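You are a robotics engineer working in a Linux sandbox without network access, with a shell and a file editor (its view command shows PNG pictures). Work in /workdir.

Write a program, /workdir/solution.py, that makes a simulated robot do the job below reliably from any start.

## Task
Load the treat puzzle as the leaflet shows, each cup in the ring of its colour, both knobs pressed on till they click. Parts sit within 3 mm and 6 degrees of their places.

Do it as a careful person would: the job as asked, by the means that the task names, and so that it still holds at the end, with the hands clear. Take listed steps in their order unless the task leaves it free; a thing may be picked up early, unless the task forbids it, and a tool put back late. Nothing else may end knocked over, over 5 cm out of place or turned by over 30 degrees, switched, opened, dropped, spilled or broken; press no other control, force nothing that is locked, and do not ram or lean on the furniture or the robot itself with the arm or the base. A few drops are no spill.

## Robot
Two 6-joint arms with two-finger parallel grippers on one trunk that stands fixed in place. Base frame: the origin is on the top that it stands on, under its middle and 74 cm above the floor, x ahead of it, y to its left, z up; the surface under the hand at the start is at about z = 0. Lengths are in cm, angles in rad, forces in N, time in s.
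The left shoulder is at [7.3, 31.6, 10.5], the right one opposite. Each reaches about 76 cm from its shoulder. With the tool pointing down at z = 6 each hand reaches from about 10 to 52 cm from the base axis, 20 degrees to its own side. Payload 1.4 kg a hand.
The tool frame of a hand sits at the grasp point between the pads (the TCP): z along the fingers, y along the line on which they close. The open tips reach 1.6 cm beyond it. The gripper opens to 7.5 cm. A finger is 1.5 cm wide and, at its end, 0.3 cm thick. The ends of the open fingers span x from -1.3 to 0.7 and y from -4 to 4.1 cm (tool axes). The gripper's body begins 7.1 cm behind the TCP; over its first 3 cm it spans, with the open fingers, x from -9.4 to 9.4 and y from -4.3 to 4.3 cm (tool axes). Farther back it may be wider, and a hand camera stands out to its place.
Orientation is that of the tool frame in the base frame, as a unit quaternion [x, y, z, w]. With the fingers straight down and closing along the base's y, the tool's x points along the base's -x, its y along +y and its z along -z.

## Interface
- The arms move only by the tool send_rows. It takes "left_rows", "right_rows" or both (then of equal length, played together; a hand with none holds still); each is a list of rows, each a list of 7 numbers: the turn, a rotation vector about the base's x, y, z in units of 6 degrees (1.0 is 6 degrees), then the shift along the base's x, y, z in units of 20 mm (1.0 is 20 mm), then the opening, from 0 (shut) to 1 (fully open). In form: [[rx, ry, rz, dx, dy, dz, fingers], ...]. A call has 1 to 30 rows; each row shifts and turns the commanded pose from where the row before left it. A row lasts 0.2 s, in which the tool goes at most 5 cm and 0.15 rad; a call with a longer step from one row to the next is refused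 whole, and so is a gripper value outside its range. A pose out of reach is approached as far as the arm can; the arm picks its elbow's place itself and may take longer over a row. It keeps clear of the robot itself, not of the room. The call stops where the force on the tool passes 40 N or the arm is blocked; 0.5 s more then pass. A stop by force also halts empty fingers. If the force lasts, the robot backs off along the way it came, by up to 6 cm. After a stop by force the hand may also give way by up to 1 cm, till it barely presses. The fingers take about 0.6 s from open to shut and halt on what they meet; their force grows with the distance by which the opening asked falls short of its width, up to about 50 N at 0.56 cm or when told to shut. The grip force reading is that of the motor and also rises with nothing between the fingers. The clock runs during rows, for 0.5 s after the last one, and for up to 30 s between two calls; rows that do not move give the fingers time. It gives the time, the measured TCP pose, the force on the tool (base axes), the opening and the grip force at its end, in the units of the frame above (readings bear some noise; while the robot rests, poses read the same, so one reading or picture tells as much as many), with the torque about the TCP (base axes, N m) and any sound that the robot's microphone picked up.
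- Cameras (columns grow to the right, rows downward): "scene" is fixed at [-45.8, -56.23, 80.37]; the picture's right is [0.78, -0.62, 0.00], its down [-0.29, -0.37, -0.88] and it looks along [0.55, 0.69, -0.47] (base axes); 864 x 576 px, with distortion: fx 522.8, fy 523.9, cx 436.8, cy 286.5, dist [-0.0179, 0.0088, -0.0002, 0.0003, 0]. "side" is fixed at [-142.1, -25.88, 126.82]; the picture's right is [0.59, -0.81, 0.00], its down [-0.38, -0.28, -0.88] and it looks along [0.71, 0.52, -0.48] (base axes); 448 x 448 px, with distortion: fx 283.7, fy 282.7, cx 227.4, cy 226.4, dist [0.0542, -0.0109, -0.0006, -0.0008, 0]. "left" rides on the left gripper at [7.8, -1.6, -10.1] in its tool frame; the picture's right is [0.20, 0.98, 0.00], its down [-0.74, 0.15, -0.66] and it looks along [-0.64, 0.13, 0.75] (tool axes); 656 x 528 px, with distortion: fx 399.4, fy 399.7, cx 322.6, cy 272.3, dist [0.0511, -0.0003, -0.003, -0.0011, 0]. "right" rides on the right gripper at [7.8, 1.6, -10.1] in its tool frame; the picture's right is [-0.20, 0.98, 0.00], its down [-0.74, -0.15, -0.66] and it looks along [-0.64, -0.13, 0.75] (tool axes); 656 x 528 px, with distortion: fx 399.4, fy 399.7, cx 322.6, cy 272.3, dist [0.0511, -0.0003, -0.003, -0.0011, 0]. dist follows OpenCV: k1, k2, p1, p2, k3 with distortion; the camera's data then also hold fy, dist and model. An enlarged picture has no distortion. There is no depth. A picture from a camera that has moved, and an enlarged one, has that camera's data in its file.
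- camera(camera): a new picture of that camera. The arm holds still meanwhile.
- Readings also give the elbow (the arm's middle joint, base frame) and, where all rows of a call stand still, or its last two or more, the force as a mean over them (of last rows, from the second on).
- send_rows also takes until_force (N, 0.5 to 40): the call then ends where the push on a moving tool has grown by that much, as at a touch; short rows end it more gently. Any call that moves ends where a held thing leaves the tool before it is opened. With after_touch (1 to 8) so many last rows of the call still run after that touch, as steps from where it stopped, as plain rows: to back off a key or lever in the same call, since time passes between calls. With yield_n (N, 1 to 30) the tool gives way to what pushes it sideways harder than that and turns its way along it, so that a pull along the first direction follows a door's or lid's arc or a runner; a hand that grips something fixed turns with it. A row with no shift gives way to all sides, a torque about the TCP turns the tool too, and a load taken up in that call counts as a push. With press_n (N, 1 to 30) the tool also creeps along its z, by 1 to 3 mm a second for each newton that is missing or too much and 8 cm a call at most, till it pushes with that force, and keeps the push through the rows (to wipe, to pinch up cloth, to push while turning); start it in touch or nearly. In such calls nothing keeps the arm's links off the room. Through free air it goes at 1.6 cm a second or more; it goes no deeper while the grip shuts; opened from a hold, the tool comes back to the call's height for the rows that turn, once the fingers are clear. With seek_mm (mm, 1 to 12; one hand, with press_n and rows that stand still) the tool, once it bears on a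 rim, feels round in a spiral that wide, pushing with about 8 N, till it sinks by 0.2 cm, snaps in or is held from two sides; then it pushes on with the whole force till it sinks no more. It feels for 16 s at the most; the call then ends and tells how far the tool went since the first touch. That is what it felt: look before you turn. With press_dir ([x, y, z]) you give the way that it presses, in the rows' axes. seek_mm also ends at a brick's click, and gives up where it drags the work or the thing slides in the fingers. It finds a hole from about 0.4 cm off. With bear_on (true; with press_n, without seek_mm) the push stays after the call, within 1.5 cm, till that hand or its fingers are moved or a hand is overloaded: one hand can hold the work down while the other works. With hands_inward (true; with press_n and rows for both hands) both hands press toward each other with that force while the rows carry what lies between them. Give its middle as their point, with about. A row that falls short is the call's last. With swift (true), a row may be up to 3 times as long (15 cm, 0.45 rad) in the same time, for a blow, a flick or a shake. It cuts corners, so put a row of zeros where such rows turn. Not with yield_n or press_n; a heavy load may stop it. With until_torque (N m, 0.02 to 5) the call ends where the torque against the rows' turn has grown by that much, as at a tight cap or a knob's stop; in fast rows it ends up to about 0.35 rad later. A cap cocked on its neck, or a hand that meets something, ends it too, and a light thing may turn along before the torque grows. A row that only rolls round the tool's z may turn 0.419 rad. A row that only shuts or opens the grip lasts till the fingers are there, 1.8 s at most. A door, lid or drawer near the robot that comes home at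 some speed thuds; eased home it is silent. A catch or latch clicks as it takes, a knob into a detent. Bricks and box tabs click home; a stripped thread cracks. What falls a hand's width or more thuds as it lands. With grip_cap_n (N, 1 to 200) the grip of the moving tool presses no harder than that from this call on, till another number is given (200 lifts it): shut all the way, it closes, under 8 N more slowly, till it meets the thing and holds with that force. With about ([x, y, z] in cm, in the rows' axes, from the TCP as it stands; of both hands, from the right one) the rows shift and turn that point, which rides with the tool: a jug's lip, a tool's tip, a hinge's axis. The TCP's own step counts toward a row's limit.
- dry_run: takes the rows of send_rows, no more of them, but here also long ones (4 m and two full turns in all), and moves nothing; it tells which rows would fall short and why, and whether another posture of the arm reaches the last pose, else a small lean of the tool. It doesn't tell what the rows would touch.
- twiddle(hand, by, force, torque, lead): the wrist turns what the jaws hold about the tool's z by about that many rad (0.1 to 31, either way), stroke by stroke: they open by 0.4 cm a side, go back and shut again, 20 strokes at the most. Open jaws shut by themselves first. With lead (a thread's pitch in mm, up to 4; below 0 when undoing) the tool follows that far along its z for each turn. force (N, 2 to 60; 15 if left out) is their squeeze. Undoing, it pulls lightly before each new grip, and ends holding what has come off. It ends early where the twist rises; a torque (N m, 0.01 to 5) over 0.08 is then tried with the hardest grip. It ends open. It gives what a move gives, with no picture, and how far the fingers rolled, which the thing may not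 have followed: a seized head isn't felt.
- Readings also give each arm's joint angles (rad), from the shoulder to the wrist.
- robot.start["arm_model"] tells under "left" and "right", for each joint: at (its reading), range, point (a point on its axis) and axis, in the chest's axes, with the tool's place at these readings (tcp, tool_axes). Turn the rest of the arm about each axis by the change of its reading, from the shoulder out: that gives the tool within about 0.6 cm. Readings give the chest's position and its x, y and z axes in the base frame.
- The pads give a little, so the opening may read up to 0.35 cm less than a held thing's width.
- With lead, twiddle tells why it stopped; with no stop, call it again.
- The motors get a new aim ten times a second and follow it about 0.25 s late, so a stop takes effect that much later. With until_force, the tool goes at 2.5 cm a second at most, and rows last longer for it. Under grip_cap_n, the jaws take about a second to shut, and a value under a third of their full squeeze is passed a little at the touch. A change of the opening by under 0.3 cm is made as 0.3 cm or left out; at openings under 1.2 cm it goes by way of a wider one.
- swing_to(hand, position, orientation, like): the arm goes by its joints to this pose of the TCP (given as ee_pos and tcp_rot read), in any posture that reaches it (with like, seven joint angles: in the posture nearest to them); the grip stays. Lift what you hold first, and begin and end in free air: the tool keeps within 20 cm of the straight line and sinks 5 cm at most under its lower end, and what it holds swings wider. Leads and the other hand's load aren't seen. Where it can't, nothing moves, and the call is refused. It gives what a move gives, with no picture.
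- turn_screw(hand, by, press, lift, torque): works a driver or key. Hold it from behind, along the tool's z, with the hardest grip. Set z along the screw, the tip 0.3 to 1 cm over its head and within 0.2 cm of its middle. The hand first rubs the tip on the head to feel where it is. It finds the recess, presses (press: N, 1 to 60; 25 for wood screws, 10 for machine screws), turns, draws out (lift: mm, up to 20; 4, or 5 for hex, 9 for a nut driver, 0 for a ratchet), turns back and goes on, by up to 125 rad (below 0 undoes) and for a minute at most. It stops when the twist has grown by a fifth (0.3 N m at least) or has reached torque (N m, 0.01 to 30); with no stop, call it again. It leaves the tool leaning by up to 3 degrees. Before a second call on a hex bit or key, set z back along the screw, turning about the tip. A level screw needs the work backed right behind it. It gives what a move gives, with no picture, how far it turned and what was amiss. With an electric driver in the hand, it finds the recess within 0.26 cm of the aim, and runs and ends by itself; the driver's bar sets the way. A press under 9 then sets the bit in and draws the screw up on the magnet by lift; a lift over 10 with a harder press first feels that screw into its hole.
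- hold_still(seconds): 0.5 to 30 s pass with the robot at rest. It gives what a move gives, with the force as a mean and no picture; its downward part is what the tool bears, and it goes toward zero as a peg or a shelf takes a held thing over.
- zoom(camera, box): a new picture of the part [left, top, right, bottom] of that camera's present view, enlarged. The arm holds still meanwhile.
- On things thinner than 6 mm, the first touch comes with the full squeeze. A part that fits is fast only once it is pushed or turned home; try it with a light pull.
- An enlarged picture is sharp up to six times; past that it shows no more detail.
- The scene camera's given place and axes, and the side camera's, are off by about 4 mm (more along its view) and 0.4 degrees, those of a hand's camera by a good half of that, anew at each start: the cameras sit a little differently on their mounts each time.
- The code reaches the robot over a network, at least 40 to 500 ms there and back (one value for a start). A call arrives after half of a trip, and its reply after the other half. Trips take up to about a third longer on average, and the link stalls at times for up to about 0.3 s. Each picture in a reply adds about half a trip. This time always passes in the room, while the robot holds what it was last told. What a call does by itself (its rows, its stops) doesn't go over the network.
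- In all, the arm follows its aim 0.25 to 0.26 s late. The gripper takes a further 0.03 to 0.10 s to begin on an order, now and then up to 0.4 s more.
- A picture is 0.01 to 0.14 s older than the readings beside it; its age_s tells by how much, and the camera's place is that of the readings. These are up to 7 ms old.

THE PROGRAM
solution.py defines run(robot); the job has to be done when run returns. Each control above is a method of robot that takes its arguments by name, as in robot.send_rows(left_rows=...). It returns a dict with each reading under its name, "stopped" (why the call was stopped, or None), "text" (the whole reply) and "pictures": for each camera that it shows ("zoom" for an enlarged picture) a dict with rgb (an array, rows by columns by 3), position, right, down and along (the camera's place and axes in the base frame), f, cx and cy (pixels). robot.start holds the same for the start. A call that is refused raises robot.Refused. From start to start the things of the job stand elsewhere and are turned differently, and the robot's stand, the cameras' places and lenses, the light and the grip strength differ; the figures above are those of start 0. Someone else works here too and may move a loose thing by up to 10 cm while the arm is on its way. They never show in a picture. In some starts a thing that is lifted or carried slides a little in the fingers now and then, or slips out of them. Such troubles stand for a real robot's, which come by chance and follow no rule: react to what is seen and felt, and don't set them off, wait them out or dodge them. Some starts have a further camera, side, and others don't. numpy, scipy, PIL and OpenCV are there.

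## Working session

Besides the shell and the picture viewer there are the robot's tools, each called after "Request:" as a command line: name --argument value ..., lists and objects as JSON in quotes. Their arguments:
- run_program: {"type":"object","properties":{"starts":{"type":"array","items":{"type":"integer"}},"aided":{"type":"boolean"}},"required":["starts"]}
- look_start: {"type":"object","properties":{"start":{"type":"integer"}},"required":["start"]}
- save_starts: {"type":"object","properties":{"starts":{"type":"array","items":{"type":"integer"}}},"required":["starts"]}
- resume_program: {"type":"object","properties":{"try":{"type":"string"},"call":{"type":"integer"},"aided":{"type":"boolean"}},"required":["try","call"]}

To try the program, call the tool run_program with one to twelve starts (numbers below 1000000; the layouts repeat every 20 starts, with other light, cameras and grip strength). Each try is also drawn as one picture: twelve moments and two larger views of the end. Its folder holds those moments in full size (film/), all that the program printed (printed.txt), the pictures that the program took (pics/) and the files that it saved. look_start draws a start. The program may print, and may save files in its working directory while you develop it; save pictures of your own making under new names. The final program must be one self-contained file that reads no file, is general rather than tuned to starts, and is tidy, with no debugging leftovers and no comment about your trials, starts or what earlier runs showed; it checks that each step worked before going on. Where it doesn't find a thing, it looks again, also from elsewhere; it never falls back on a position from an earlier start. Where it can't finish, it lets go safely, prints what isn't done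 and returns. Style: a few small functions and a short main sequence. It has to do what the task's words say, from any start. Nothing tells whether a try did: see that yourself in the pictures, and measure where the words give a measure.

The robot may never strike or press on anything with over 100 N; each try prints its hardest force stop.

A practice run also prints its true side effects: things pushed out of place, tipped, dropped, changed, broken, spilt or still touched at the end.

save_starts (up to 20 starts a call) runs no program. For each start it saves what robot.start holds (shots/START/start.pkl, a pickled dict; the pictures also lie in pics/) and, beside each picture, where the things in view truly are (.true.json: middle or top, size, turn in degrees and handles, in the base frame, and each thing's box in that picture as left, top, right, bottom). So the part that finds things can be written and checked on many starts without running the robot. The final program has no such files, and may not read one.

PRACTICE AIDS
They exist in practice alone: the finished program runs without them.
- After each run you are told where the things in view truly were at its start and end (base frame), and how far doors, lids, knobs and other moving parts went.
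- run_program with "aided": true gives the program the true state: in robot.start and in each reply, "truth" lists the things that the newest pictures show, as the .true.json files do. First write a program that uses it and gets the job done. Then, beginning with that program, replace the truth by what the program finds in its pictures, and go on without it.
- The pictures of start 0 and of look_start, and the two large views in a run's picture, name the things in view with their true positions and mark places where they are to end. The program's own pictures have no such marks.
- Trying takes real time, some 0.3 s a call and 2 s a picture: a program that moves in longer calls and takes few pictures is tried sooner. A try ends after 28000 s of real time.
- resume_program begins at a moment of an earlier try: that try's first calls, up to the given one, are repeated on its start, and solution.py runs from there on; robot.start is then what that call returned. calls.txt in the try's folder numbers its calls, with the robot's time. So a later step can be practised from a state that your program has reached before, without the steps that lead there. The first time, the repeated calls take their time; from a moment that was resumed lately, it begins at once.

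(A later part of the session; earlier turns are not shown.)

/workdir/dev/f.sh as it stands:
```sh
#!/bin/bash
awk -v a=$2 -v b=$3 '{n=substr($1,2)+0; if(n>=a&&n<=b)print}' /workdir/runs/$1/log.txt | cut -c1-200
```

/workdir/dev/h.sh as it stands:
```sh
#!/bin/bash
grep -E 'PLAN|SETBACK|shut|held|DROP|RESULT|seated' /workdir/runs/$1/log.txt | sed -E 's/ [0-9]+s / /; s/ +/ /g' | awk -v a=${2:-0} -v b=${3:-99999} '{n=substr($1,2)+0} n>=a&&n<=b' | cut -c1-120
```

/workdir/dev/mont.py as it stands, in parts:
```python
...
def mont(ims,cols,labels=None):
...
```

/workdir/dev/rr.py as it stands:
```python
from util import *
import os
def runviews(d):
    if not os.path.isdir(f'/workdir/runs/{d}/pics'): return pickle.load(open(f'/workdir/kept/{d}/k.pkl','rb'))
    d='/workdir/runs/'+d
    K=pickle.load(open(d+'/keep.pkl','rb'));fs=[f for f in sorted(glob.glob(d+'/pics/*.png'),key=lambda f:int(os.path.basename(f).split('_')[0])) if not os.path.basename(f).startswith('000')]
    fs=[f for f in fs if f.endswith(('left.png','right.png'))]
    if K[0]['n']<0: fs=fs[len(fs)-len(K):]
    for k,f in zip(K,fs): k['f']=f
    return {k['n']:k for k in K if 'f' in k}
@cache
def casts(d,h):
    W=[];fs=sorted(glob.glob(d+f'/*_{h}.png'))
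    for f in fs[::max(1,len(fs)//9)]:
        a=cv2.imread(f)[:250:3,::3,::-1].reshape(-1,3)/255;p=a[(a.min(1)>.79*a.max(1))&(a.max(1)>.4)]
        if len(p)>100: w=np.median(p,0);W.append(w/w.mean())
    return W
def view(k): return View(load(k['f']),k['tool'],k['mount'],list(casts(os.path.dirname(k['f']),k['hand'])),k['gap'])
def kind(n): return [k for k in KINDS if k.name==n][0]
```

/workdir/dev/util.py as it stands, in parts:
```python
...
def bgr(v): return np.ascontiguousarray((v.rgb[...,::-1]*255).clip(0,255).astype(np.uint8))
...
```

```bash
cd /workdir/dev; F() { ./f.sh $1 $2 $3 | sed -E 's/ [0-9]+s / /; s/ +/ /g' | cut -c1-130; }; F 041_start614 285 304; F 041_start614 131 150 | grep -v " base "; ./h.sh 041_start614 60 130 | tail -n 3; ./h.sh 041_start614 400 620; F 041_start615 447 464 | grep -E "PLAN|base"; python3 - <<'E'
from rr import *
R=runviews('041_start614');ns=[137,141]
Q=runviews('041_start615')
cv2.imwrite('/tmp/a.png',mont([bgr(view(R[n]))[:430] for n in ns]+[bgr(view(Q[464]))[:430]]+[bgr(view(R[[n for n in R if 475<n<490][-1]]))[:430]],2,ns+[464,'bone']))
E
```

```text
#285 PLAN mint treat True left 0.5 tilt 8 [38.6 64.1 3.8] -60 [20.2 21.1 4.1] 47 tilt 8
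#287 seen left knob[27.9 58.3 1.3] mint[39.5 64.1 1.5]
#294 pick [0.5 0.5 0.5] 70 0.97
#296 pick [ 0.1 -0.5 -0.6] 66 0.92
#299 open [-2.4 -0.1 -5.8] 3.89
#300 shut [-3.4 0.3 -5.6] 2.48
#304 held [-0.8 0.1 -0.5] [-0. -0. 0.] 33 33 1.0 
#304 base 295 0.9
#304 base 295 0.9
#304 seen left 
#131 sight 243 0.85 [ 0.4 -0.3 -0.1]
#131 miss [-0.5 0.6 -0.5]
#132 lower [-0.6 0.5 7. ] [-0.2 -0.5 2.5] [ 1.7 -0.2 -5.4]
#133 lower [-0.4 -0.3 5.6] [0. 0.7 5.9] [ 2. -0.2 -7.5]
#134 lower [-0.4 -0.2 2.2] [-1.4 0.3 7. ] [ 2. 0.6 -7.6]
#135 lower [-0.3 -0.3 0.8] [-2.2 1.7 7.3] [ 2.2 0.9 -8.6]
#136 lower [-0.2 -0. -0.4] [-0.1 1. 8.7] [ 2.2 0.8 -8.1]
#137 sight 229 0.83 [-0.7 -0.1 0. ]
#137 seated? [ 0.5 -0.1 -0.4]
#141 sight 355 0.89 [-0. -1.5 1.5]
#141 RESULT liver treat [-5.1 -4.8 0. ] 64 0.89
#141 SETBACK the liver treat has not stayed in its seat
#145 seen left mint[32.6 46.5 1.3] mint[41.1 35.3 0.5] mint[21.2 51.3 1.4] live[20.6 28.2 1.9]
#147 PLAN liver treat True left 1.4 tilt 6 [20.7 28. 4.2] 1 [20.3 27.7 4.1] 17 tilt 8
#149 seen left mint[32.3 46.3 0.8] mint[40.5 35.1 0.3] knob[26.3 43.1 0.7] live[20.4 27.9 1.4]
#91 PLAN liver treat True left 0.1 tilt -8 [19. 64.2 3.6] 75 [19.9 27.5 4.1] 31 tilt -8
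#101 shut [ 0.5 -0.2 -0.4] 2.47
#105 held [ 0.6 -0.9 -0.1] [ 0. 0.1 -0. ] 22 33 0.56 
#403 seated? [-0.3 0.1 0.3]
#407 RESULT mint treat [-0.1 -0.1 0. ] 47 0.66
#420 PLAN bone True left 1.8 tilt -16 [38.5 -3.8 3.4] -87 [25.2 26.9 4.4] 2 tilt -16
#438 shut [-0.2 -0.6 0.4] 4.58
#442 held [-0.4 0. 0.2] [-0. 0.1 0.4] 81 81 0.92 
#468 seated? [1.1 0. 5.8]
#471 held [-0.1 -0. 0. ] [-0. 0. -0.] 82 82 0.93 
#494 SETBACK something is in the hand's way
#558 PLAN bone True left 3.9 tilt -10 [38.8 -4.3 3.8] -88 [24.2 27.6 4.4] 2 tilt -8
#570 shut [0.5 0. 0. ] 4.58
#574 held [-0.8 0.1 0.5] [0.1 0.1 0.3] 71 74 0.83 
#596 seated? [1.4 0.2 0.5]
#600 RESULT bone [ 0.9 0.2 -0.2] 92 0.76
#602 PLAN red cup True left 0.5 tilt 0 [31.3 -7.8 4. ] -165 [28.9 34.4 4.5] -88 tilt 0
#614 shut [-0.2 0.2 -1.8] 4.62
#618 held [-0.9 0.2 -0.2] [ 0.1 -0. -0.1] 41 43 0.91 
#448 PLAN purple cup True right 2.3 tilt -24 [ 17.1 -21.4 4.1] 0 [22.9 16. 4.6] 72 tilt -24
#464 base 63 0.41
#464 base 2 0.02
#464 SETBACK the base is not where it was seen
```

View /tmp/a.png

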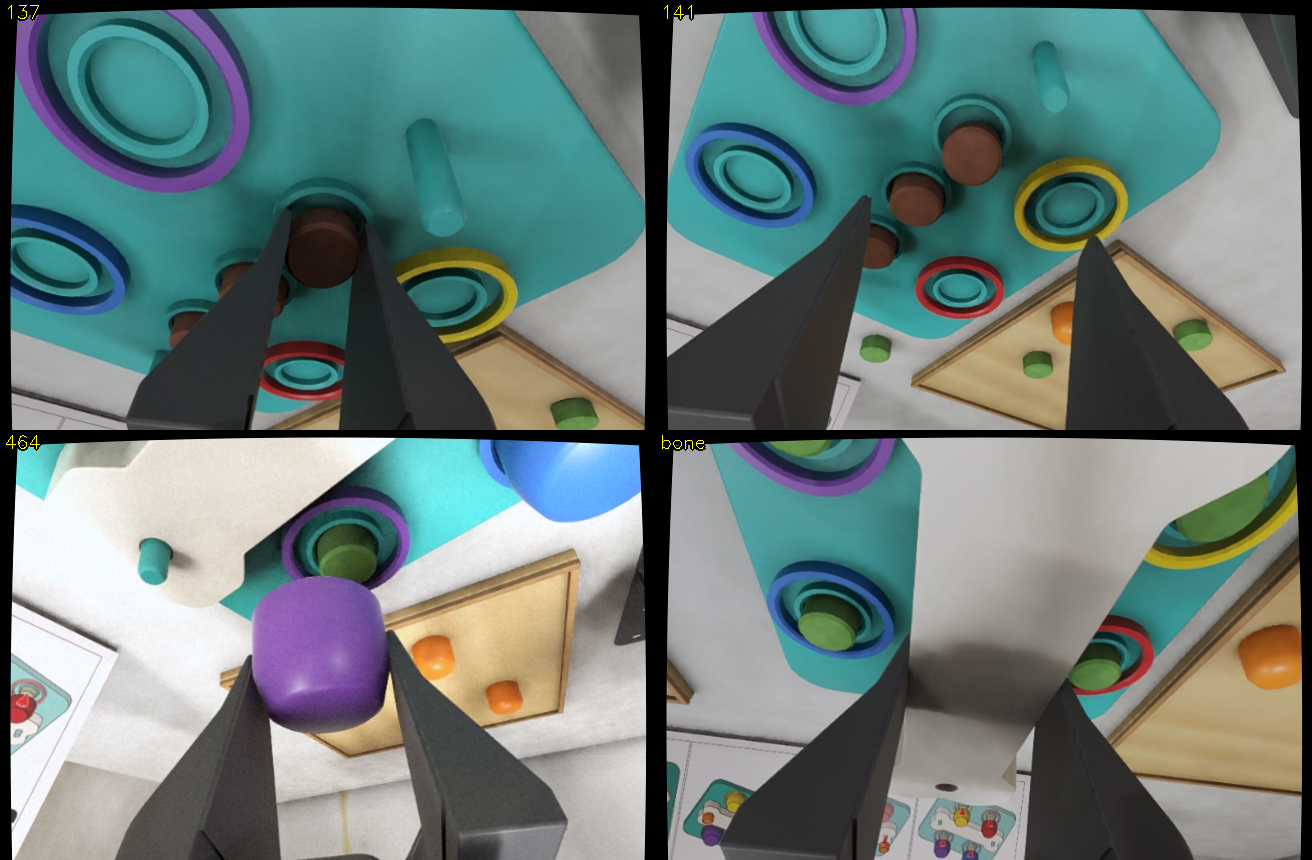

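```bash
cd /workdir; cat dev/build.sh; wc -l src/*.py; cat src/a_head.py src/b_vision.py
```

```text
#!/bin/bash
# usage: build.sh [extra files...]  -> solution.py ; without extras: final build
cd /workdir
if [ $# = 0 ]; then cat src/[a-y]_*.py | grep -v '#DEV$' > solution.py; else cat src/[a-y]_*.py "$@" > solution.py; fi
python3 -m py_compile solution.py
  194 src/a_head.py
  276 src/b_vision.py
  125 src/c_find.py
  208 src/d_arm.py
  195 src/e_table.py
  131 src/f_plan.py
   77 src/g_look.py
  299 src/h_steps.py
 1505 total
"""Loads the treat puzzle: liver treats, mint treats, bone cover, cups, lock knobs.

The arms' readings are some millimetres and degrees off, so every grasp and every fit is steered
by the hand cameras: outline models of the parts are matched to the pictures, and a part and its
place are measured in the same picture. Lengths are in cm, angles in rad; poses are 4 x 4 matrices.
"""
import re
from collections import Counter
from contextlib import suppress
from copy import copy
from dataclasses import dataclass, replace
from functools import cache
from itertools import islice, product

import cv2
import numpy as np
from numpy.linalg import inv, norm
from scipy.spatial.transform import Rotation

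UP = np.array([0.0, 0.0, 1.0])
DEG = np.pi / 180

# ---------------------------------------------------------------- the puzzle

PLATE_HALF, PLATE_FOOT, PLATE_TOP, PLATE_BEVEL = (12.2, 10.0), 0.38, 1.8, 0.035
RING_OUTER, RING_INNER, RING_HEIGHT = 2.9, 2.5, 0.72
RINGS = {"red": (-4.6, -6.6), "yellow": (4.6, -6.6), "blue": (-4.6, 6.6), "purple": (4.6, 6.6)}
WELLS = ((-4.4, 0.0), (0.0, 0.0), (4.4, 0.0))
POST_X, POST_RADIUS, POST_TOP = 8.8, 0.5, 5.7
BONE_TOP, BONE_SHAFT, BONE_NECK, BONE_HOLE = 2.6, 2.3, 6.7, 0.58
BONE_QUARTER = ((10.42, 0.0), (11.1, 1.35), (11.08, 1.9), (10.65, 2.75), (10.35, 3.13), (9.9, 3.37),
                (8.0, 3.37), (7.6, 3.13), (BONE_NECK, BONE_SHAFT), (0.0, BONE_SHAFT))
TRAY_FLOOR = 0.8

# Turned parts, as (radius, height) from the foot up.
TREAT_PROFILE = ((1.15, 0.0), (1.3, 0.15), (1.3, 1.35), (1.15, 1.5))
CUP_PROFILE = ((2.35, 0.0), (2.35, 2.2), (1.9, 3.62))
POST_PROFILE = ((POST_RADIUS, PLATE_TOP + BONE_TOP), (POST_RADIUS, POST_TOP - 0.15), (0.37, POST_TOP))
RING_PROFILE = ((RING_OUTER, 0.0), (RING_OUTER, RING_HEIGHT))
KNOB_PROFILE = ((1.4, 0.0), (1.4, 1.68), (1.18, 2.13), (0.55, 2.5))

# Colours, as ranges of (lowest hue, highest hue, least saturation, most saturation).
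COLOURS = {
    "teal": [(150, 197, 0.2, 1)],
    "blue": [(203, 250, 0.17, 1)],
    "purple": [(254, 342, 0.2, 1)],
    "red": [(-17, 2, 0.2, 1), (2, 7, 0.35, 1), (7, 13, 0.66, 1)],
    "liver": [(7, 23.5, 0.33, 0.72)],
    "orange": [(15, 37, 0.63, 1)],
    "yellow": [(38, 48, 0.57, 1), (48, 68, 0.32, 1)],
    "mint": [(68, 135, 0.33, 1)],
}
EDGE_COLOURS = {**COLOURS, "red": COLOURS["red"] + [(7, 21, 0.5, 1)]}       # a glossy wall mirrors the tray


@dataclass(frozen=True)
class Kind:
    name: str
    colour: str
    profile: tuple      # empty for the bone
    width: float        # between the pads
    height: float
    tips: float = 0     # how high over its foot the fingertips take it
    squeeze: float = 0  # N
    entry: float = 0    # how high over its seat it meets its rim or post
    mouth: float = 0    # the radius of the hollow in its foot

    @property
    def opening(self):
        return self.width + 1.4


TREATS = LIVER, MINT = [Kind(f"{colour} treat", colour, TREAT_PROFILE, 2.6, 1.5, 0.65, 5, 0.45)
                        for colour in ("liver", "mint")]
CUPS = [Kind(f"{colour} cup", colour, CUP_PROFILE, 4.7, 3.8, 1.1, 15, RING_HEIGHT, 1.97) for colour in RINGS]
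KNOB = Kind("knob", "orange", KNOB_PROFILE, 2.8, 2.5, 0.65, 40, POST_TOP - PLATE_TOP - BONE_TOP, 0.55)
BONE = Kind("bone", "white", (), 2 * BONE_SHAFT, BONE_TOP, 0.9, 40, POST_TOP - PLATE_TOP)
RING = Kind("ring", "", RING_PROFILE, 2 * RING_OUTER, RING_HEIGHT)
POST = Kind("post", "teal", POST_PROFILE, 2 * POST_RADIUS, POST_TOP)
KINDS = (LIVER, MINT, BONE, *CUPS, KNOB)  #DEV

# The leaflet's steps in their order: each part with its seat in the base's frame.
STEPS = ([(LIVER, (x, y, PLATE_TOP)) for x, y in WELLS]
         + [(MINT, (x, y, PLATE_TOP)) for x, y in RINGS.values()]
         + [(BONE, (0.0, 0.0, PLATE_TOP))]
         + [(cup, (*RINGS[cup.colour], PLATE_TOP)) for cup in CUPS]
         + [(KNOB, (x, 0.0, PLATE_TOP + BONE_TOP)) for x in (-POST_X, POST_X)])

ATTEMPTS = 30       # for one step
SURE = 46           # the score from which a match of a treat, cup or knob is beyond doubt

# ---------------------------------------------------------------- the robot

FOOT = {"left": np.array([6.0, 30.0, 0.0]), "right": np.array([6.0, -30.0, 0.0])}
SHOULDER, UPPER_ARM, FOREARM, WRIST = (2.0, 0.0, 10.5), 26.4, 25.22, 7.4
HAND = np.array([4.4, 0.0, 16.63])      # from the wrist's middle to the TCP, tool axes
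GRIPPER_BODY = (-3.5, 0.0, -5.0)
WRIST_MIDDLES, WRIST_LIMITS = np.array([0.24, 0, 0]), np.array([1.53, 1.53, 2.05])
FRICTION = np.array([4, 8, 8, 4, 4, 5]) / 1000      # how far an aim must lead to move a joint
OPEN, TIP, PAD = 7.5, 1.6, 0.45         # the widest gap; the tips beyond the TCP; the grip behind the tips
PRESS_DEPTH = 2.7                       # how far the aim goes beyond a knob that is pressed
GAMMA, SIGHT = 2.2, 33                  # the cameras' gamma, and how far they see a part well
CARRY_HEIGHT, BONE_HEIGHT, LOOKOUT_HEIGHT = 10.3, 11.8, 12.5        # of the TCP
WORK_FRONT = 37.0                       # a hand goes farther ahead than this only to something it has seen
# Corners of a finger in tool axes, with y counted from its pad: down the back, up the pad's far side.
FINGER = np.array([(0.75, 2.32, -5.0), (0.71, 0.74, -1.15), (0.65, 0.28, TIP), (0.65, 0.0, TIP),
                   (-0.62, 0.0, TIP), (-4.49, 0.17, -3.0)])


# ---------------------------------------------------------------- geometry

def turn(vector):
    return cv2.Rodrigues(np.asarray(vector, float))[0]


def turn_vector(rotation):
    return Rotation.from_matrix(rotation).as_rotvec()


def turn_between(a, b):
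    return turn_vector(b[:3, :3] @ a[:3, :3].T)


def pose(position=(0, 0, 0), rotation=np.eye(3)):
    result = np.eye(4)
    result[:3, :3], result[:3, 3] = rotation, position
    return result


def apply(frame, points):
    return np.asarray(points) @ frame[:3, :3].T + frame[:3, 3]


def shifted(frame, shift):
    return pose(shift) @ frame


def heading(vector):
    return np.arctan2(vector[1], vector[0])


def lean_of(frame):
    return np.arctan2(norm(frame[:2, 2]), frame[2, 2])


def apart(a, b):
    return norm((a - b)[:2])


def swing(a, b):
    """The shortest turn, as a vector, that takes the unit vector a to b."""
    axis = np.cross(a, b)
    return axis * np.arctan2(norm(axis), a @ b) / (norm(axis) + 1e-12)


def hand_turn(bearing, tilt=0.0):
    """Fingers down and the camera facing the bearing; a tilt over 0 raises the camera."""
    return turn(bearing * UP) @ turn((0, np.pi + tilt, 0))


def tool_at(hand, joints):
    frame = pose(FOOT[hand])
    links = (SHOULDER, UPPER_ARM * UP, FOREARM * UP, WRIST * UP, (0, 0, 0), HAND)
    for axis, angle, link in zip(np.eye(3)[[2, 1, 1, 1, 0, 2]], joints, links):
        frame = frame @ pose(rotation=turn(axis * angle)) @ pose(link)
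    return frame


def joints_at(hand, tool):
    """The joint angles for a tool pose; out of reach, the elbow's comes out as 0."""
    wrist = apply(tool, -HAND) - FOOT[hand]
    plane = turn(heading(wrist) * UP)
    axes = plane.T @ tool[:3, :3]
    pitch = np.arctan2(axes[0, 2], axes[2, 2]) % (2 * np.pi)
    last = turn((0, -pitch, 0)) @ axes
    span = plane.T @ wrist - SHOULDER - WRIST * turn((0, pitch, 0))[:, 2]
    elbow = np.arccos(np.clip((span @ span - UPPER_ARM ** 2 - FOREARM ** 2) / (2 * UPPER_ARM * FOREARM), -1, 1))
    shoulder = (np.arctan2(span[0], span[2])
                - np.arctan2(FOREARM * np.sin(elbow), UPPER_ARM + FOREARM * np.cos(elbow)))
    return np.array([heading(wrist), shoulder, elbow, pitch - shoulder - elbow,
                     np.arctan2(-last[1, 2], last[2, 2]), np.arctan2(-last[0, 1], last[0, 0])])


def in_reach(hand, tool):
    """The pose with the fingers leaning away from the arm's foot, if the stretched arm needs that."""
    outward = turn(turn(heading(tool[:3, 3] - FOOT[hand]) * UP) @ (0, -0.5 * DEG, 0))
    for _ in range(30):
        joints = joints_at(hand, tool)
        if joints[2] > 0.4 and joints[3] < WRIST_MIDDLES[0] + WRIST_LIMITS[0] - 0.05:
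            break
        tool = pose(tool[:3, 3], outward @ tool[:3, :3])
    return tool


# ---------------------------------------------------------------- outline models
# An outline is a function of the eye's place in the thing's own frame. It lists stretches of
# (colour, points, tangents) that run anticlockwise round that colour as the eye sees it.

def spokes(count, first=0.0, last=2 * np.pi):
    angles = first + (last - first) * (np.arange(count) + 0.5) / count
    return np.c_[np.cos(angles), np.sin(angles), np.zeros(count)]


def circle(colour, centre, radius, count, facing=UP):
    return colour, centre + radius * spokes(count), np.cross(facing, spokes(count))


def wall(colour, points, outward, low, high, eye):
    """An upright wall shows its foot where it faces the eye and its top edge elsewhere."""
    heights = np.where(((eye - points) * outward).sum(1) > 0, low, high)
    return colour, points + heights[:, None] * UP, np.cross(UP, outward)


def polyline(colour, corners, count):
    steps = np.diff(corners, axis=0)
    ends = np.cumsum(norm(steps, axis=1))
    along = (np.arange(count) + 0.5) / count * ends[-1]
    leg = np.searchsorted(ends, along)
    tangents = steps[leg] / norm(steps[leg], axis=1)[:, None]
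    return colour, corners[leg + 1] - (ends[leg] - along)[:, None] * tangents, tangents


@cache
def mesh_of(kind):
    if kind is BONE:
        return np.array([(a * x, b * y, z) for x, y in BONE_QUARTER
                         for a in (-1, 1) for b in (-1, 1) for z in (0, BONE_TOP)])
    return np.vstack([radius * spokes(40) + height * UP for radius, height in kind.profile])


def turned_outline(kind, count=72, hollow=False):
    mesh = mesh_of(kind)

    def outline(eye):
        rays = (mesh - eye) @ turn(swing(-UP, -eye / norm(eye)))
        hull = cv2.convexHull(np.float32(-100 * rays[:, :2] / rays[:, 2:]), returnPoints=False)[:, 0]
        mouth = [circle("shade", 0, kind.mouth, 30, -UP)] if hollow and eye[2] < -0.2 * norm(eye) else []
        return [polyline(kind.colour, mesh[np.r_[hull, hull[0]]], count), *mouth]
    return outline


def base_outline(eye):
    stretches = []
    for colour, (x, y) in RINGS.items():
        for radius, side in ((RING_OUTER, 1), (RING_INNER, -1)):
            _, points, tangents = wall(colour, (x, y, 0) + radius * spokes(48), side * spokes(48),
                                       PLATE_TOP, PLATE_TOP + RING_HEIGHT, eye)
            foot = points[:, 2] == PLATE_TOP        # in shade, so told by where the plate's colour ends
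            stretches += [("teal", points[foot], -tangents[foot]), (colour, points[~foot], tangents[~foot])]
    half = np.r_[PLATE_HALF, 0]
    for out in spokes(4, -45 * DEG, 315 * DEG):
        edge = out * half + np.outer(np.linspace(-1, 1, 28), np.cross(UP, out) * (half - 2.7))
        if (eye - edge[0]) @ out < 0:
            edge = edge - PLATE_BEVEL * out
        stretches.append(wall("teal", edge, np.tile(out, (28, 1)), PLATE_FOOT, PLATE_TOP - PLATE_BEVEL, eye))
    return stretches


def bone_outline(_eye):
    """The edges of the bone's top face, and its two holes."""
    quarter = np.array([(x, y, BONE_TOP) for x, y in BONE_QUARTER])
    half = np.vstack([quarter, quarter[-2::-1] * (-1, 1, 1)])
    return [stretch for end in (1, -1) for stretch in (
        polyline("white", half * (end, end, 1), 70), circle("dark", (end * POST_X, 0, BONE_TOP), BONE_HOLE, 24))]


def bone_silhouette(eye):
    """The same, but with the foot of each wall that faces the eye."""
    return [wall(colour, points * (1, 1, 0), np.cross(tangents, UP), BONE_TOP * (colour == "dark"), BONE_TOP, eye)
            for colour, points, tangents in bone_outline(eye)]


def cover_outline(eye):
    """What the fitted bone adds to the base's outline: its far edges, and the posts against it."""
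    stretches = [(colour, points[(far := points[:, 2] > 0)] + PLATE_TOP * UP, tangents[far])
                 for colour, points, tangents in bone_silhouette(eye)[::2]]
    for foot in np.outer((-POST_X, POST_X), (1, 0, 0)):
        (colour, points, tangents), = turned_outline(POST, 24)(eye - foot)
        stretches.append((colour, points + foot, tangents))
    return stretches


def in_sight(points, eye, pillars):
    """Which points no upright cylinder (x, y, radius, top) hides from the eye."""
    rises = pillars[:, 3] - points[:, None, 2]
    runs = ((eye - points)[:, :2] / (eye - points)[:, 2:])[:, None]
    toward = pillars[:, :2] - points[:, None, :2]
    nearest = np.clip((toward * runs).sum(2) / (runs ** 2).sum(2), 0, rises)
    return ((rises < 0.05) | (norm(toward - nearest[..., None] * runs, axis=2) > pillars[:, 2] + 0.17)).all(1)


def finger_corners(gap):
    finger = FINGER + (0, gap / 2, 0)
    return finger, finger[::-1] * (1, -1, 1)


def fingers_outline(_eye):
    return [stretch for corners in finger_corners(OPEN)
            for stretch in (polyline("dark", corners, 60), polyline("dark", corners[2:4], 3))]


# ---------------------------------------------------------------- seeing

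@dataclass
class Match:
    pose: np.ndarray
    hits: int       # outline points that lie on an edge in the picture
    share: float    # their share of the points in view

    @property
    def score(self):
        return self.hits * np.sqrt(self.share)


class View:
    """A hand camera's picture: undistorted, white-balanced and with the gripper masked."""

    def __init__(self, picture, tool, mount, casts, gap=None):
        self.tool, self.camera = tool, tool @ mount
        self.lens = np.array([[picture["f"], 0, picture["cx"]],
                              [0, picture.get("fy", picture["f"]), picture["cy"]], [0, 0, 1]])
        layers = np.dstack([picture["rgb"], np.ones(picture["rgb"].shape[:2])]).astype(np.float32)
        layers = cv2.undistort(layers, self.lens, np.array(picture.get("dist", [0] * 5), float))
        self.clear = self._clear(layers[..., 3], gap)
        self.rgb = self._balanced(layers[..., :3] / 255, casts)
        self.light = self.rgb ** GAMMA
        self.hsv = cv2.cvtColor(cv2.GaussianBlur(self.rgb, (0, 0), 0.9), cv2.COLOR_RGB2HSV)
        self.masks = {}

    def _clear(self, filled, gap):
        clear = np.uint8(filled > 0.99)
        if gap is not None:
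            for corners, order in zip(finger_corners(gap), (1, -1)):
                pixels = self.project(apply(self.tool, corners))[::order]
                root = np.vstack([pixels[[0, 1, 4, 5]], pixels[0] + (order * 40, 60), pixels[5] + (0, 60)])
                for piece in (pixels[1:], root):
                    cv2.fillConvexPoly(clear, cv2.convexHull(np.int32(np.rint(piece))), 0)
            clear[int(0.8 * len(clear)):] = 0
        return cv2.erode(clear, np.ones((9, 9)), borderValue=0).astype(np.float32)

    def _balanced(self, rgb, casts):
        """Adds this picture's colour cast to those of the camera's others, and takes out their median."""
        few = rgb[::3, ::3][self.clear[::3, ::3] > 0]
        pale = few[(few.min(1) > 0.79 * few.max(1)) & (few.max(1) > 0.4)]
        white = np.median(pale, axis=0) if len(pale) > 100 else np.full(3, 0.65)
        self.brightness = white.mean()
        casts.append(white / self.brightness)
        return np.float32(rgb / np.median(casts, axis=0))

    def correct(self, tool):
        """Takes a better pose of the hand, and gives the change."""
        change = tool @ inv(self.tool)
        self.tool, self.camera = tool, change @ self.camera
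        return change

    def without(self, things):
        """The same view with what these things hide left out."""
        view = copy(self)
        view.clear = self.clear.copy()
        for piece in [piece for thing in things for piece in thing.pieces()]:
            if apply(inv(self.camera), piece)[:, 2].min() > 1:
                hull = cv2.convexHull(np.int32(self.project(piece)))
                cv2.polylines(cv2.fillConvexPoly(view.clear, hull, 0), [hull], True, 0, 7)
        return view

    def shows(self, place):
        around = self.project(place + np.vstack([2 * spokes(8), [UP]]))
        return norm(place - self.camera[:3, 3]) < SIGHT and self.sample(self.clear, around[None]).min() > 0.5

    def aside(self, a, b):
        """How far apart two places seem to be."""
        ray = a - self.camera[:3, 3]
        return norm(np.cross(ray, b - a)) / norm(ray)

    def fills(self, thing):
        """Whether the inside of a thing's outline has its colour, as far as that is in view."""
        pixels = self.project(0.4 * thing.middle + 0.6 * thing.points())[None]
        return self.sample((self.mask(thing.kind.colour, edge=True) - 0.3) * self.clear, pixels).sum() > 0

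    def mask(self, colour, edge=False):
        """How much each pixel has of that colour."""
        if (colour, edge) not in self.masks:
            hue, saturation, value = cv2.split(self.hsv)
            if colour == "dark":
                mask = value < 0.72 * cv2.dilate(value, np.ones((25, 25)))
            elif colour == "shade":
                mask = -2 * np.log(self.rgb.mean(2) + 0.05)
            elif colour == "white":
                mask = (saturation < 0.15) & (value > 0.5 * self.brightness)
            else:
                mask = np.max([((hue - a) % 360 < b - a) * (saturation <= high) * (0.5 + 5 * (saturation - low))
                               for a, b, low, high in (EDGE_COLOURS if edge else COLOURS)[colour]], 0).clip(0, 1)
            if colour == "liver":       # its shaded side is nearly black
                mask[((hue + 10) % 360 < 46) & (value < 0.3 * self.brightness)] = 1
            self.masks[colour, edge] = np.float32(mask)
        return self.masks[colour, edge]

    def project(self, points):
        rays = apply(inv(self.camera), points) @ self.lens.T
        return rays[..., :2] / np.maximum(rays[..., 2:], 0.1)

    def ground(self, pixel, height):
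        """Where the pixel's ray meets the level plane at that height."""
        ray = self.camera[:3, :3] @ inv(self.lens) @ (*pixel, 1)
        return self.camera[:3, 3] + ray * (height - self.camera[2, 3]) / min(ray[2], -0.05)

    @staticmethod
    def sample(image, pixels):
        pixels = np.float32(np.clip(pixels, -100, 5000))
        return cv2.remap(image, pixels[..., 0], pixels[..., 1], cv2.INTER_LINEAR)

    def edges(self, colours, pixels, normals, reach):
        """How far along each normal its colour ends, whether it does, and whether that is in view."""
        steps = np.arange(-reach - 4.5, reach + 5)
        lines = pixels[:, None] + steps[:, None] * normals[:, None]
        inside = np.zeros(lines.shape[:2])
        for colour in set(colours):
            inside[colours == colour] = self.sample(self.mask(colour, edge=True), lines[colours == colour])
        windows = np.lib.stride_tricks.sliding_window_view
        shares = windows(inside, 4, axis=1).mean(2)
        beyond = np.where(colours == "white", 0.6, 1)       # the table is nearly white, too
        ending = np.minimum(shares[:, :-6] - beyond[:, None] * shares[:, 6:], 1)
        change = windows(self.sample(self.rgb, lines), 10, axis=1)[..., 3:7] @ (0.5, 0.5, -0.5, -0.5)
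        score = norm(change, axis=2) * ending * (ending > 0.3) * self.sample(self.clear, lines)[:, 5:-4]
        offsets = np.arange(-reach, reach + 1.0)
        best = offsets[np.argmax(score / (1 + 2 * (offsets / reach) ** 2), axis=1)]
        for _ in range(2):
            fine = best[:, None] + np.arange(-2.75, 3, 0.5)
            shades = self.sample(self.light, pixels[:, None] + fine[..., None] * normals[:, None])
            shades = shades - shades[:, -2:].mean(1, keepdims=True)
            full = shades[:, :2].mean(1, keepdims=True)
            best = best + np.clip((shades * full).sum(2) / ((full ** 2).sum(2) + 1e-6), 0, 1).sum(1) / 2 - 3
        return best, score.max(1) > 0.03, self.sample(self.clear, pixels[:, None])[:, 0] > 0.5

    def observe(self, outline, frame, reach):
        stretches = outline(apply(inv(frame), self.camera[:3, 3]))
        colours = np.concatenate([[colour] * len(points) for colour, points, _ in stretches])
        points, tangents = (np.vstack([stretch[k] for stretch in stretches]) for k in (1, 2))
        pixels = self.project(apply(frame, points))
        along = self.project(apply(frame, points + 0.01 * tangents)) - pixels
        normals = np.c_[-along[:, 1], along[:, 0]] / (norm(along, axis=1)[:, None] + 1e-9)
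        return (points, pixels, normals, *self.edges(colours, pixels, normals, reach))

    def match(self, outline, guess, slack, reach=20):
        """Moves a guessed pose till the outline lies on the picture's edges.

        slack tells how far the guess may be off: three turns and three shifts in its own axes.
        """
        def moved(change):
            return guess @ pose(change[3:] * slack[3:], turn(change[:3] * slack[:3]))

        change = np.zeros(6)
        for width in [w for w in (60, 45, 32, 32, 20, 20, 12, 8, 5, 3, 3) if w <= reach]:
            points, pixels, normals, offsets, found, _ = self.observe(outline, moved(change), width)
            goals = (pixels + offsets[:, None] * normals)[found]

            def misses(change):
                return ((self.project(apply(moved(change), points[found])) - goals) * normals[found]).sum(1)

            for _ in range(3):
                miss = misses(change)
                slopes = np.array([misses(change + 0.01 * axis) - miss for axis in np.eye(6)]) / 0.01
                weights = 1 / ((width / 3) ** 2 + 2 * miss ** 2)
                change -= np.linalg.solve(slopes * weights @ slopes.T + np.eye(6),
                                          slopes @ (weights * miss) + change)
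        *_, offsets, found, in_view = self.observe(outline, moved(change), 3)
        hits = int(np.sum(found & in_view & (abs(offsets) < 1.5)))
        return Match(moved(change), hits, (hits + 1) / (in_view.sum() + 1))
```

```bash
cd /workdir; cat src/c_find.py src/d_arm.py
```

```text
def slack(lean, spin, shift, rise):
    return np.array([lean * DEG, lean * DEG, spin * DEG, shift, shift, rise])


def outline_of(kind):
    return bone_outline if kind is BONE else turned_outline(kind, hollow=kind.mouth > 0)


def camera_mount(picture, tool):
    """The camera's pose on its hand, set right by where the open fingers show."""
    axes = Rotation.from_matrix(np.c_[picture["right"], picture["down"], picture["along"]]).as_matrix()
    given = inv(tool) @ pose(picture["position"], axes)
    fingers = View(picture, np.eye(4), given, []).match(fingers_outline, np.eye(4), slack(0.3, 0.3, 0.4, 0.4), 32)
    return inv(fingers.pose) @ given if fingers.share > 0.5 else given


def guess_base(view):
    """The pose at which the plate and its coloured rings best fit a top view of the picture."""
    def grid(count):
        return np.dstack([*np.mgrid[-count:count + 1, -count:count + 1] / 2, np.zeros((2 * count + 1,) * 2)])

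    floor, patch = grid(70) + view.tool[:3, 3] * (1, 1, 0), grid(32)
    pixels = view.project(floor + PLATE_TOP * UP)
    clear = view.sample(view.clear, pixels)
    tops = {colour: view.sample(view.mask(colour), pixels) * clear for colour in ("teal", *RINGS)}
    band = np.float32(abs(norm(patch, axis=2) - RING_OUTER) < 0.9)
    rings = {colour: cv2.filter2D(tops[colour], -1, band) for colour in RINGS}
    peaks = []
    for rotation in [turn(yaw * DEG * UP) for yaw in range(0, 360, 6)]:
        beyond = (abs(patch @ rotation)[..., :2] - PLATE_HALF).max(2)
        score = cv2.filter2D(tops["teal"] - 0.3 * clear, -1, np.float32(beyond < 0))
        for colour, centre in RINGS.items():
            score += 5 * np.roll(rings[colour], np.rint(-2 * rotation[:2, :2] @ centre).astype(int), (0, 1))
        peaks.append((score.max(), pose(floor.reshape(-1, 3)[score.argmax()], rotation)))
    return max(peaks, key=lambda peak: peak[0])[1]


def blobs(view, colour, radius, height, least=0.4):
    """Where patches of a colour lie that are about as thick as a ball of that radius."""
    mask = cv2.morphologyEx(np.uint8(view.mask(colour) * view.clear > 0.5), cv2.MORPH_CLOSE, np.ones((5, 5)))
    if colour in COLOURS:   # a gap in a patch is glare
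        cv2.fillPoly(mask, cv2.findContours(mask, cv2.RETR_EXTERNAL, cv2.CHAIN_APPROX_SIMPLE)[0], 1)
    if colour in RINGS:     # unless the plate shows in it
        mask *= view.mask("teal") < 0.5
    depth = cv2.GaussianBlur(cv2.distanceTransform(mask, cv2.DIST_L2, 5), (0, 0), 1.5)
    rows, columns = np.nonzero((depth > 2) & (depth == cv2.dilate(depth, np.ones((15, 15)))))
    places = []
    for thickness, *pixel in sorted(zip(depth[rows, columns], columns, rows), reverse=True):
        place = view.ground(pixel, height)
        size = thickness * apply(inv(view.camera), place)[2] / view.lens[0, 0] / radius
        if least < size < 1.6 and all(norm(place - other) > 2 * radius for other in places):
            places.append(place)
    return places


def same_end_up(frame, axis, kind):
    """A treat's ends are alike: of its two poses, the one whose z runs along the axis."""
    if kind in TREATS and frame[:3, 2] @ axis < 0:
        return frame @ pose(kind.height * UP, turn((np.pi, 0, 0)))
    return frame


def match_turned(view, kind, middle, lean, leeway):
    """Matches a treat, cup or knob first by its silhouette, then with its mouth, which tells its ends apart."""
    guess = pose(middle, turn(lean)) @ pose(-kind.height / 2 * UP)
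    match = view.match(turned_outline(kind), guess, slack(leeway, 0, 1, 1), 32)
    if kind.mouth:
        return view.match(outline_of(kind), match.pose, slack(leeway / 3, 0, 0.3, 0.3), 5)
    return replace(match, pose=same_end_up(match.pose, UP, kind))


def match_fallen(view, kind, middle):
    """The best match at any lean. One at which the part would not rest by itself needs a mouth to prove it."""
    def resting(match):
        return any(abs(lean_of(match.pose) / DEG - rest) < 11 for rest in (*rests, 180))

    rests = (107, 151) if kind in CUPS else (90,)
    leans = [(0, 0, 0)] + [angle * DEG * way for angle in (55, *rests) for way in spokes(8)]
    matches = [match_turned(view, kind, middle, lean, 12) for lean in leans]
    return max([match_turned(view, kind, middle, (np.pi, 0, 0), 1)] + [m for m in matches if kind.mouth or resting(m)],
               key=lambda match: match.score + 8 * resting(match))


def match_near(view, kind, middle, thorough=True):
    """Matches a treat, cup or knob as standing, unless a thorough search clearly shows it fallen."""
    best = match_turned(view, kind, middle, (0, 0, 0), 1)
    if thorough and best.hits > 6 and (kind.mouth or best.share < 0.8):
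        other = match_fallen(view, kind, middle)
        if other.score > max(best.score + 8, SURE):
            return other
    return best


def find_turned(view, trusted, kind, thorough):
    """Treats, cups or knobs, matched where the view's edges are trusted."""
    found = [match_near(trusted, kind, middle, thorough)
             for middle in blobs(view, kind.colour, (kind.width + kind.height) / 4, TRAY_FLOOR + kind.height / 2)]
    return [match for match in found if match.share > 0.62]


def match_bone(view, outline, holes, leans, leeway):
    """The best match among bones that run from one of these places of a hole, leaning in these ways."""
    guesses = [pose(hole, turn(yaw * DEG * UP) @ turn(lean)) @ pose((POST_X, 0, -BONE_TOP))
               for hole, lean, yaw in product(holes, leans, range(0, 360, 8))]
    guesses.sort(key=lambda guess: -view.observe(outline, guess, 12)[4].sum())
    return max((view.match(outline, guess, slack(leeway, 5, 1, 1)) for guess in guesses[:2 * len(holes)]),
               key=lambda match: match.hits)


def find_bone(view, thorough):
    """Looks for a hole, then for the way in which the bone runs from it: level, or if thorough also propped up."""
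    found = []
    for hole in blobs(view, "dark", BONE_HOLE, TRAY_FLOOR + BONE_TOP, least=0.22):
        if view.sample(view.mask("white") * (1 - view.mask("dark")),
                       view.project(hole + 1.15 * spokes(16))[None]).mean() > 0.9:
            best = match_bone(view, bone_outline, [hole], [(0, 0, 0)], 2)
            if thorough and best.share < 0.8:
                holes = [view.ground(view.project(hole), height) for height in (3.5, 5, 6.5, 8, 9.5)]
                leans = np.array(list(product((0, -30, 30), (0, -10, 10), [0]))) * DEG
                other = match_bone(view, bone_silhouette, holes, leans, 10)
                best = other if other.share > 0.7 and other.hits > best.hits + 12 else best
            found.append(best)
    return sorted((match for match in found if match.share > 0.7), key=lambda match: match.hits)[-1:]


# ---------------------------------------------------------------- an arm

class Setback(Exception):
    """A step did not work; it may be tried again."""


def lifted(tool, height=CARRY_HEIGHT):
    return shifted(tool, max(height - tool[2, 3], 0) * UP)


def line_round(foot, a, b):
    """A line from a to b that bends round the trunk and the arm's foot, and its length up to each point."""
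    line = np.linspace(a, b, 100)
    for centre, room in ((0, 18), (foot, 28)):
        radii = np.linspace(apart(a, centre), apart(b, centre), 100).clip(0, room)
        outward = (line - centre) * (1, 1, 0)
        line += outward * np.maximum(radii / norm(outward, axis=1) - 1, 0)[:, None]
    return line, np.r_[0, np.cumsum(norm(np.diff(line, axis=0), axis=1))]


class Arm:
    """Moves one arm. Poses are true ones: the readings' lean and sag are taken out."""

    def __init__(self, robot, hand):
        self.robot, self.hand = robot, hand
        self.error, self.sightings = np.zeros(3), 0     # lean along and across the arm, and sag
        self.lags = np.array([-FRICTION, FRICTION])     # how far each joint trails its aim, either way
        self.play = np.zeros(6)                         # where each aim stands between these lags
        self.opening, self.gripping = OPEN, False       # how wide the fingers last were, and whether they are shut
        self.clicked, self.blocked = False, set()
        self.held, self.parking = None, None            # a part in tool axes, and the pose to put it down at
        self.read(robot.start)
        self.aloft = self.tool                          # where the last travel ended
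        self.mount, self.casts = camera_mount(robot.start["pictures"][hand], self.reading), []
        self.regain_aim()

    def read(self, reply):
        rotation = Rotation.from_quat(reply[f"{self.hand}_tcp_rot"]).as_matrix()
        self.reading = pose(reply[f"{self.hand}_ee_pos"], rotation)
        self.gap, self.posture = reply[f"{self.hand}_finger_gap"], reply[f"{self.hand}_joint angles"]
        self.force = np.array(reply[f"{self.hand}_wrist_force"])  #DEV
        self.clicked |= bool(re.search("heard:.*(click|snap)", reply["text"]))

    def corrected(self, frame, sign=1):
        lean = turn(heading(frame[:3, 3] - FOOT[self.hand]) * UP) @ (*self.error[:2], 0)
        return pose(frame[:3, 3] + sign * self.error[2] * UP, turn(sign * lean) @ frame[:3, :3])

    @property
    def tool(self):
        return self.corrected(self.reading)

    def leeway(self, tool):
        """How far the joint that is nearest to its limit is from it, in that pose."""
        joints = joints_at(self.hand, self.corrected(tool, -1))
        return min((joints[2] - 0.3) / 2, 2.8 - joints[2], *(WRIST_LIMITS - abs(joints[3:] - WRIST_MIDDLES)))

    def shoulder_room(self, tool):
        """About how far the hand's camera and body stay from the shoulders, in that pose."""
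        camera, body = apply(tool, [self.mount[:3, 3], GRIPPER_BODY])
        return min(min(norm(camera - foot - SHOULDER[2] * UP) - 8.5, apart(body, foot) - 13) for foot in FOOT.values())

    def learn_level(self, base):
        """The base lies level on the table, so the way it seems to lie shows the readings' error."""
        place = self.tool[:3, 3]
        lean = turn(-heading(place - FOOT[self.hand]) * UP) @ swing(base[:3, 2], UP)
        self.sightings += 1
        self.error += np.r_[lean[:2], apply(inv(base), place)[2] - place[2]] / min(self.sightings, 4)

    def look(self):
        picture = self.robot.camera(camera=self.hand)["pictures"][self.hand]
        keep(self)  #DEV
        return View(picture, self.tool, self.mount, self.casts, self.gap)

    def rows(self, aims):
        rows = [[*turn_between(a, b) / (6 * DEG), *(b - a)[:3, 3] / 2, 0 if self.gripping else self.opening / OPEN]
                for a, b in zip([self.aim, *aims], aims)]
        return {f"{self.hand}_rows": np.array(rows).tolist()}

    def send(self, aims, **options):
        limit = (self.lags[1] - self.lags[0]) / 2
        for change in np.diff([joints_at(self.hand, aim) for aim in (self.aim, *aims)], axis=0):
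            self.play = np.clip(self.play + change, -limit, limit)
        for first in range(0, len(aims), 30):
            batch = aims[first:first + 30]
            reply = self.robot.send_rows(**self.rows(batch), **options)
            self.read(reply)
            self.aim = batch[-1]
            trouble = reply["stopped"] or ("out of reach" in reply["text"]) * "out of reach"
            if self.held and ("left the tool" in trouble or self.gap < self.held.kind.width - 1.2):
                trouble, self.held = f"the {self.held.kind.name} has slipped", None
            if trouble:
                self.regain_aim()
                raise Setback(trouble)

    def regain_aim(self):
        """Rows are relative; after a stop only a swing to where the arm is makes its aim known again."""
        self.aim = self.reading
        with suppress(self.robot.Refused):
            self.read(self.robot.swing_to(
                hand=self.hand, position=self.aim[:3, 3].tolist(), like=list(self.posture),
                orientation=Rotation.from_matrix(self.aim[:3, :3]).as_quat().tolist()))

    def check_free(self):
        strain(self)  #DEV
        if norm((self.aim - self.reading)[:3, 3]) > 2.5:
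            self.regain_aim()
            raise Setback("something is in the hand's way")

    def path(self, stops, pace):
        """Aims that lead from stop to stop, the hand turning the way its wrist allows."""
        aims = [self.aim]
        for stop in stops:
            a, b = aims[-1], in_reach(self.hand, self.corrected(stop, -1))
            change = joints_at(self.hand, b) - joints_at(self.hand, a)
            spin = change[0] - change[5]
            rest = turn_vector(a[:3, :3].T @ turn(-spin * UP) @ b[:3, :3])
            line, lengths = line_round(FOOT[self.hand], a[:3, 3], b[:3, 3])
            count = int(max(lengths[-1] / 2.5, (abs(spin) + norm(rest)) / 0.12) / pace) + 1
            for k in np.arange(1, count + 1) / count:
                place = [np.interp(k * lengths[-1], lengths, coordinate) for coordinate in line.T]
                aims.append(in_reach(self.hand, pose(place, turn(k * spin * UP) @ a[:3, :3] @ turn(k * rest))))
        return aims[1:]

    def can_pass(self, *stops):
        """Asks the robot, unless it has found the last stop blocked before."""
        if (last := stops[-1].tobytes()) not in self.blocked:
            aims = self.path((lifted(self.tool), *stops), 1)
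            aims = [aims[round(k)] for k in np.linspace(0, len(aims) - 1, min(len(aims), 30))]
            if "fall short" in self.robot.dry_run(**self.rows(aims))["text"]:
                self.blocked.add(last)
        return last not in self.blocked

    def move(self, *stops, pace=1.0):
        self.send(self.path(stops, pace))
        self.check_free()

    def travel(self, goal, opening=None):
        """Rises, and goes to over the goal."""
        height = BONE_HEIGHT if self.held and self.held.kind is BONE else CARRY_HEIGHT
        if self.tool[2, 3] < height - 1:
            self.move(lifted(self.tool, height), pace=0.6)
        self.opening = opening or self.opening
        self.move(lifted(self.tool, height), lifted(goal, height))
        self.aloft = self.tool

    def nudge(self, shift, twist):
        """Makes a small move, with the aim going further by what the joints' friction takes."""
        now, aim = joints_at(self.hand, self.reading), joints_at(self.hand, self.aim)
        limit, lead = (self.lags[1] - self.lags[0]) / 2, shift

        def led(share):
            return pose(self.aim[:3, 3] + share * lead, turn(share * twist) @ self.aim[:3, :3])

        for _ in range(30):
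            push = self.play + joints_at(self.hand, led(1)) - aim
            miss = shift - (tool_at(self.hand, now + push - np.clip(push, -limit, limit)) - self.reading)[:3, 3]
            if norm(miss * (1, 1, 0.3)) < 0.015:
                break
            lead = lead + 0.7 * miss
        count = 2 + int(norm(lead) / 0.3 + norm(twist) / 0.04)
        self.send([led(np.sin(np.pi / 2 * k / count)) for k in range(1, count + 1)])
        then = joints_at(self.hand, self.reading)
        lags = np.clip(joints_at(self.hand, self.aim) - then, -3 * FRICTION, 3 * FRICTION)
        self.lags += 0.1 * (lags - self.lags) * (np.outer((-1, 1), then - now) > 0.003)

    def settle(self, goal, within=0.07, tries=5):
        """Brings the fingertips to a nearby pose as exactly as asked."""
        goal = self.corrected(goal, -1)
        for _ in range(tries):
            twist = turn_between(self.reading, goal)
            twist *= norm(twist) > 0.015
            shift = apply(goal, TIP * UP) - self.reading[:3, 3] - TIP * turn(twist) @ self.reading[:3, 2]
            if norm(shift * (1, 1, 0.4)) < within and not twist.any():
                return
            self.nudge(shift * (0.8 if norm(shift) < 0.2 else 1), twist)
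            self.check_free()

    def lower(self, goal, step=0.3):
        """Goes down to the goal in short steps, or till something bears the hand. Rims and posts may guide it."""
        free, stalls, top = self.aim, 0, self.tool[2, 3]
        while (height := (self.tool - goal)[2, 3]) > 0.08:
            if top - self.tool[2, 3] > 0.7:
                goal = shifted(self.tool, -height * UP)
            self.settle(shifted(goal, max(height - step, 0) * UP), within=0, tries=1)
            say("     lower", 10 * (self.tool - goal)[:3, 3], self.force, 10 * (self.aim - self.reading)[:3, 3])  #DEV
            if height - (self.tool - goal)[2, 3] > 0.3 * min(step, height):
                free, stalls = self.aim, 0
            elif (stalls := stalls + 1) == 3:
                return self.send([free] * 2)

    def press(self, forces, **options):
        """Pushes along the fingers with one force after the other, till a click is heard."""
        for force in forces:
            if self.held and not self.clicked:
                with suppress(Setback):
                    self.send([self.aim] * 6, press_n=force, **options)
                say("   press", force, options, self.tool[:3, 3].round(2).tolist(), self.force, self.clicked)  #DEV
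        self.regain_aim()

    def open(self, opening):
        self.opening, self.gripping, self.held = opening, False, None
        self.send([self.aim] * 2)

    def shut(self, squeeze):
        self.gripping = True
        self.send([self.aim] * 3, grip_cap_n=squeeze)
```

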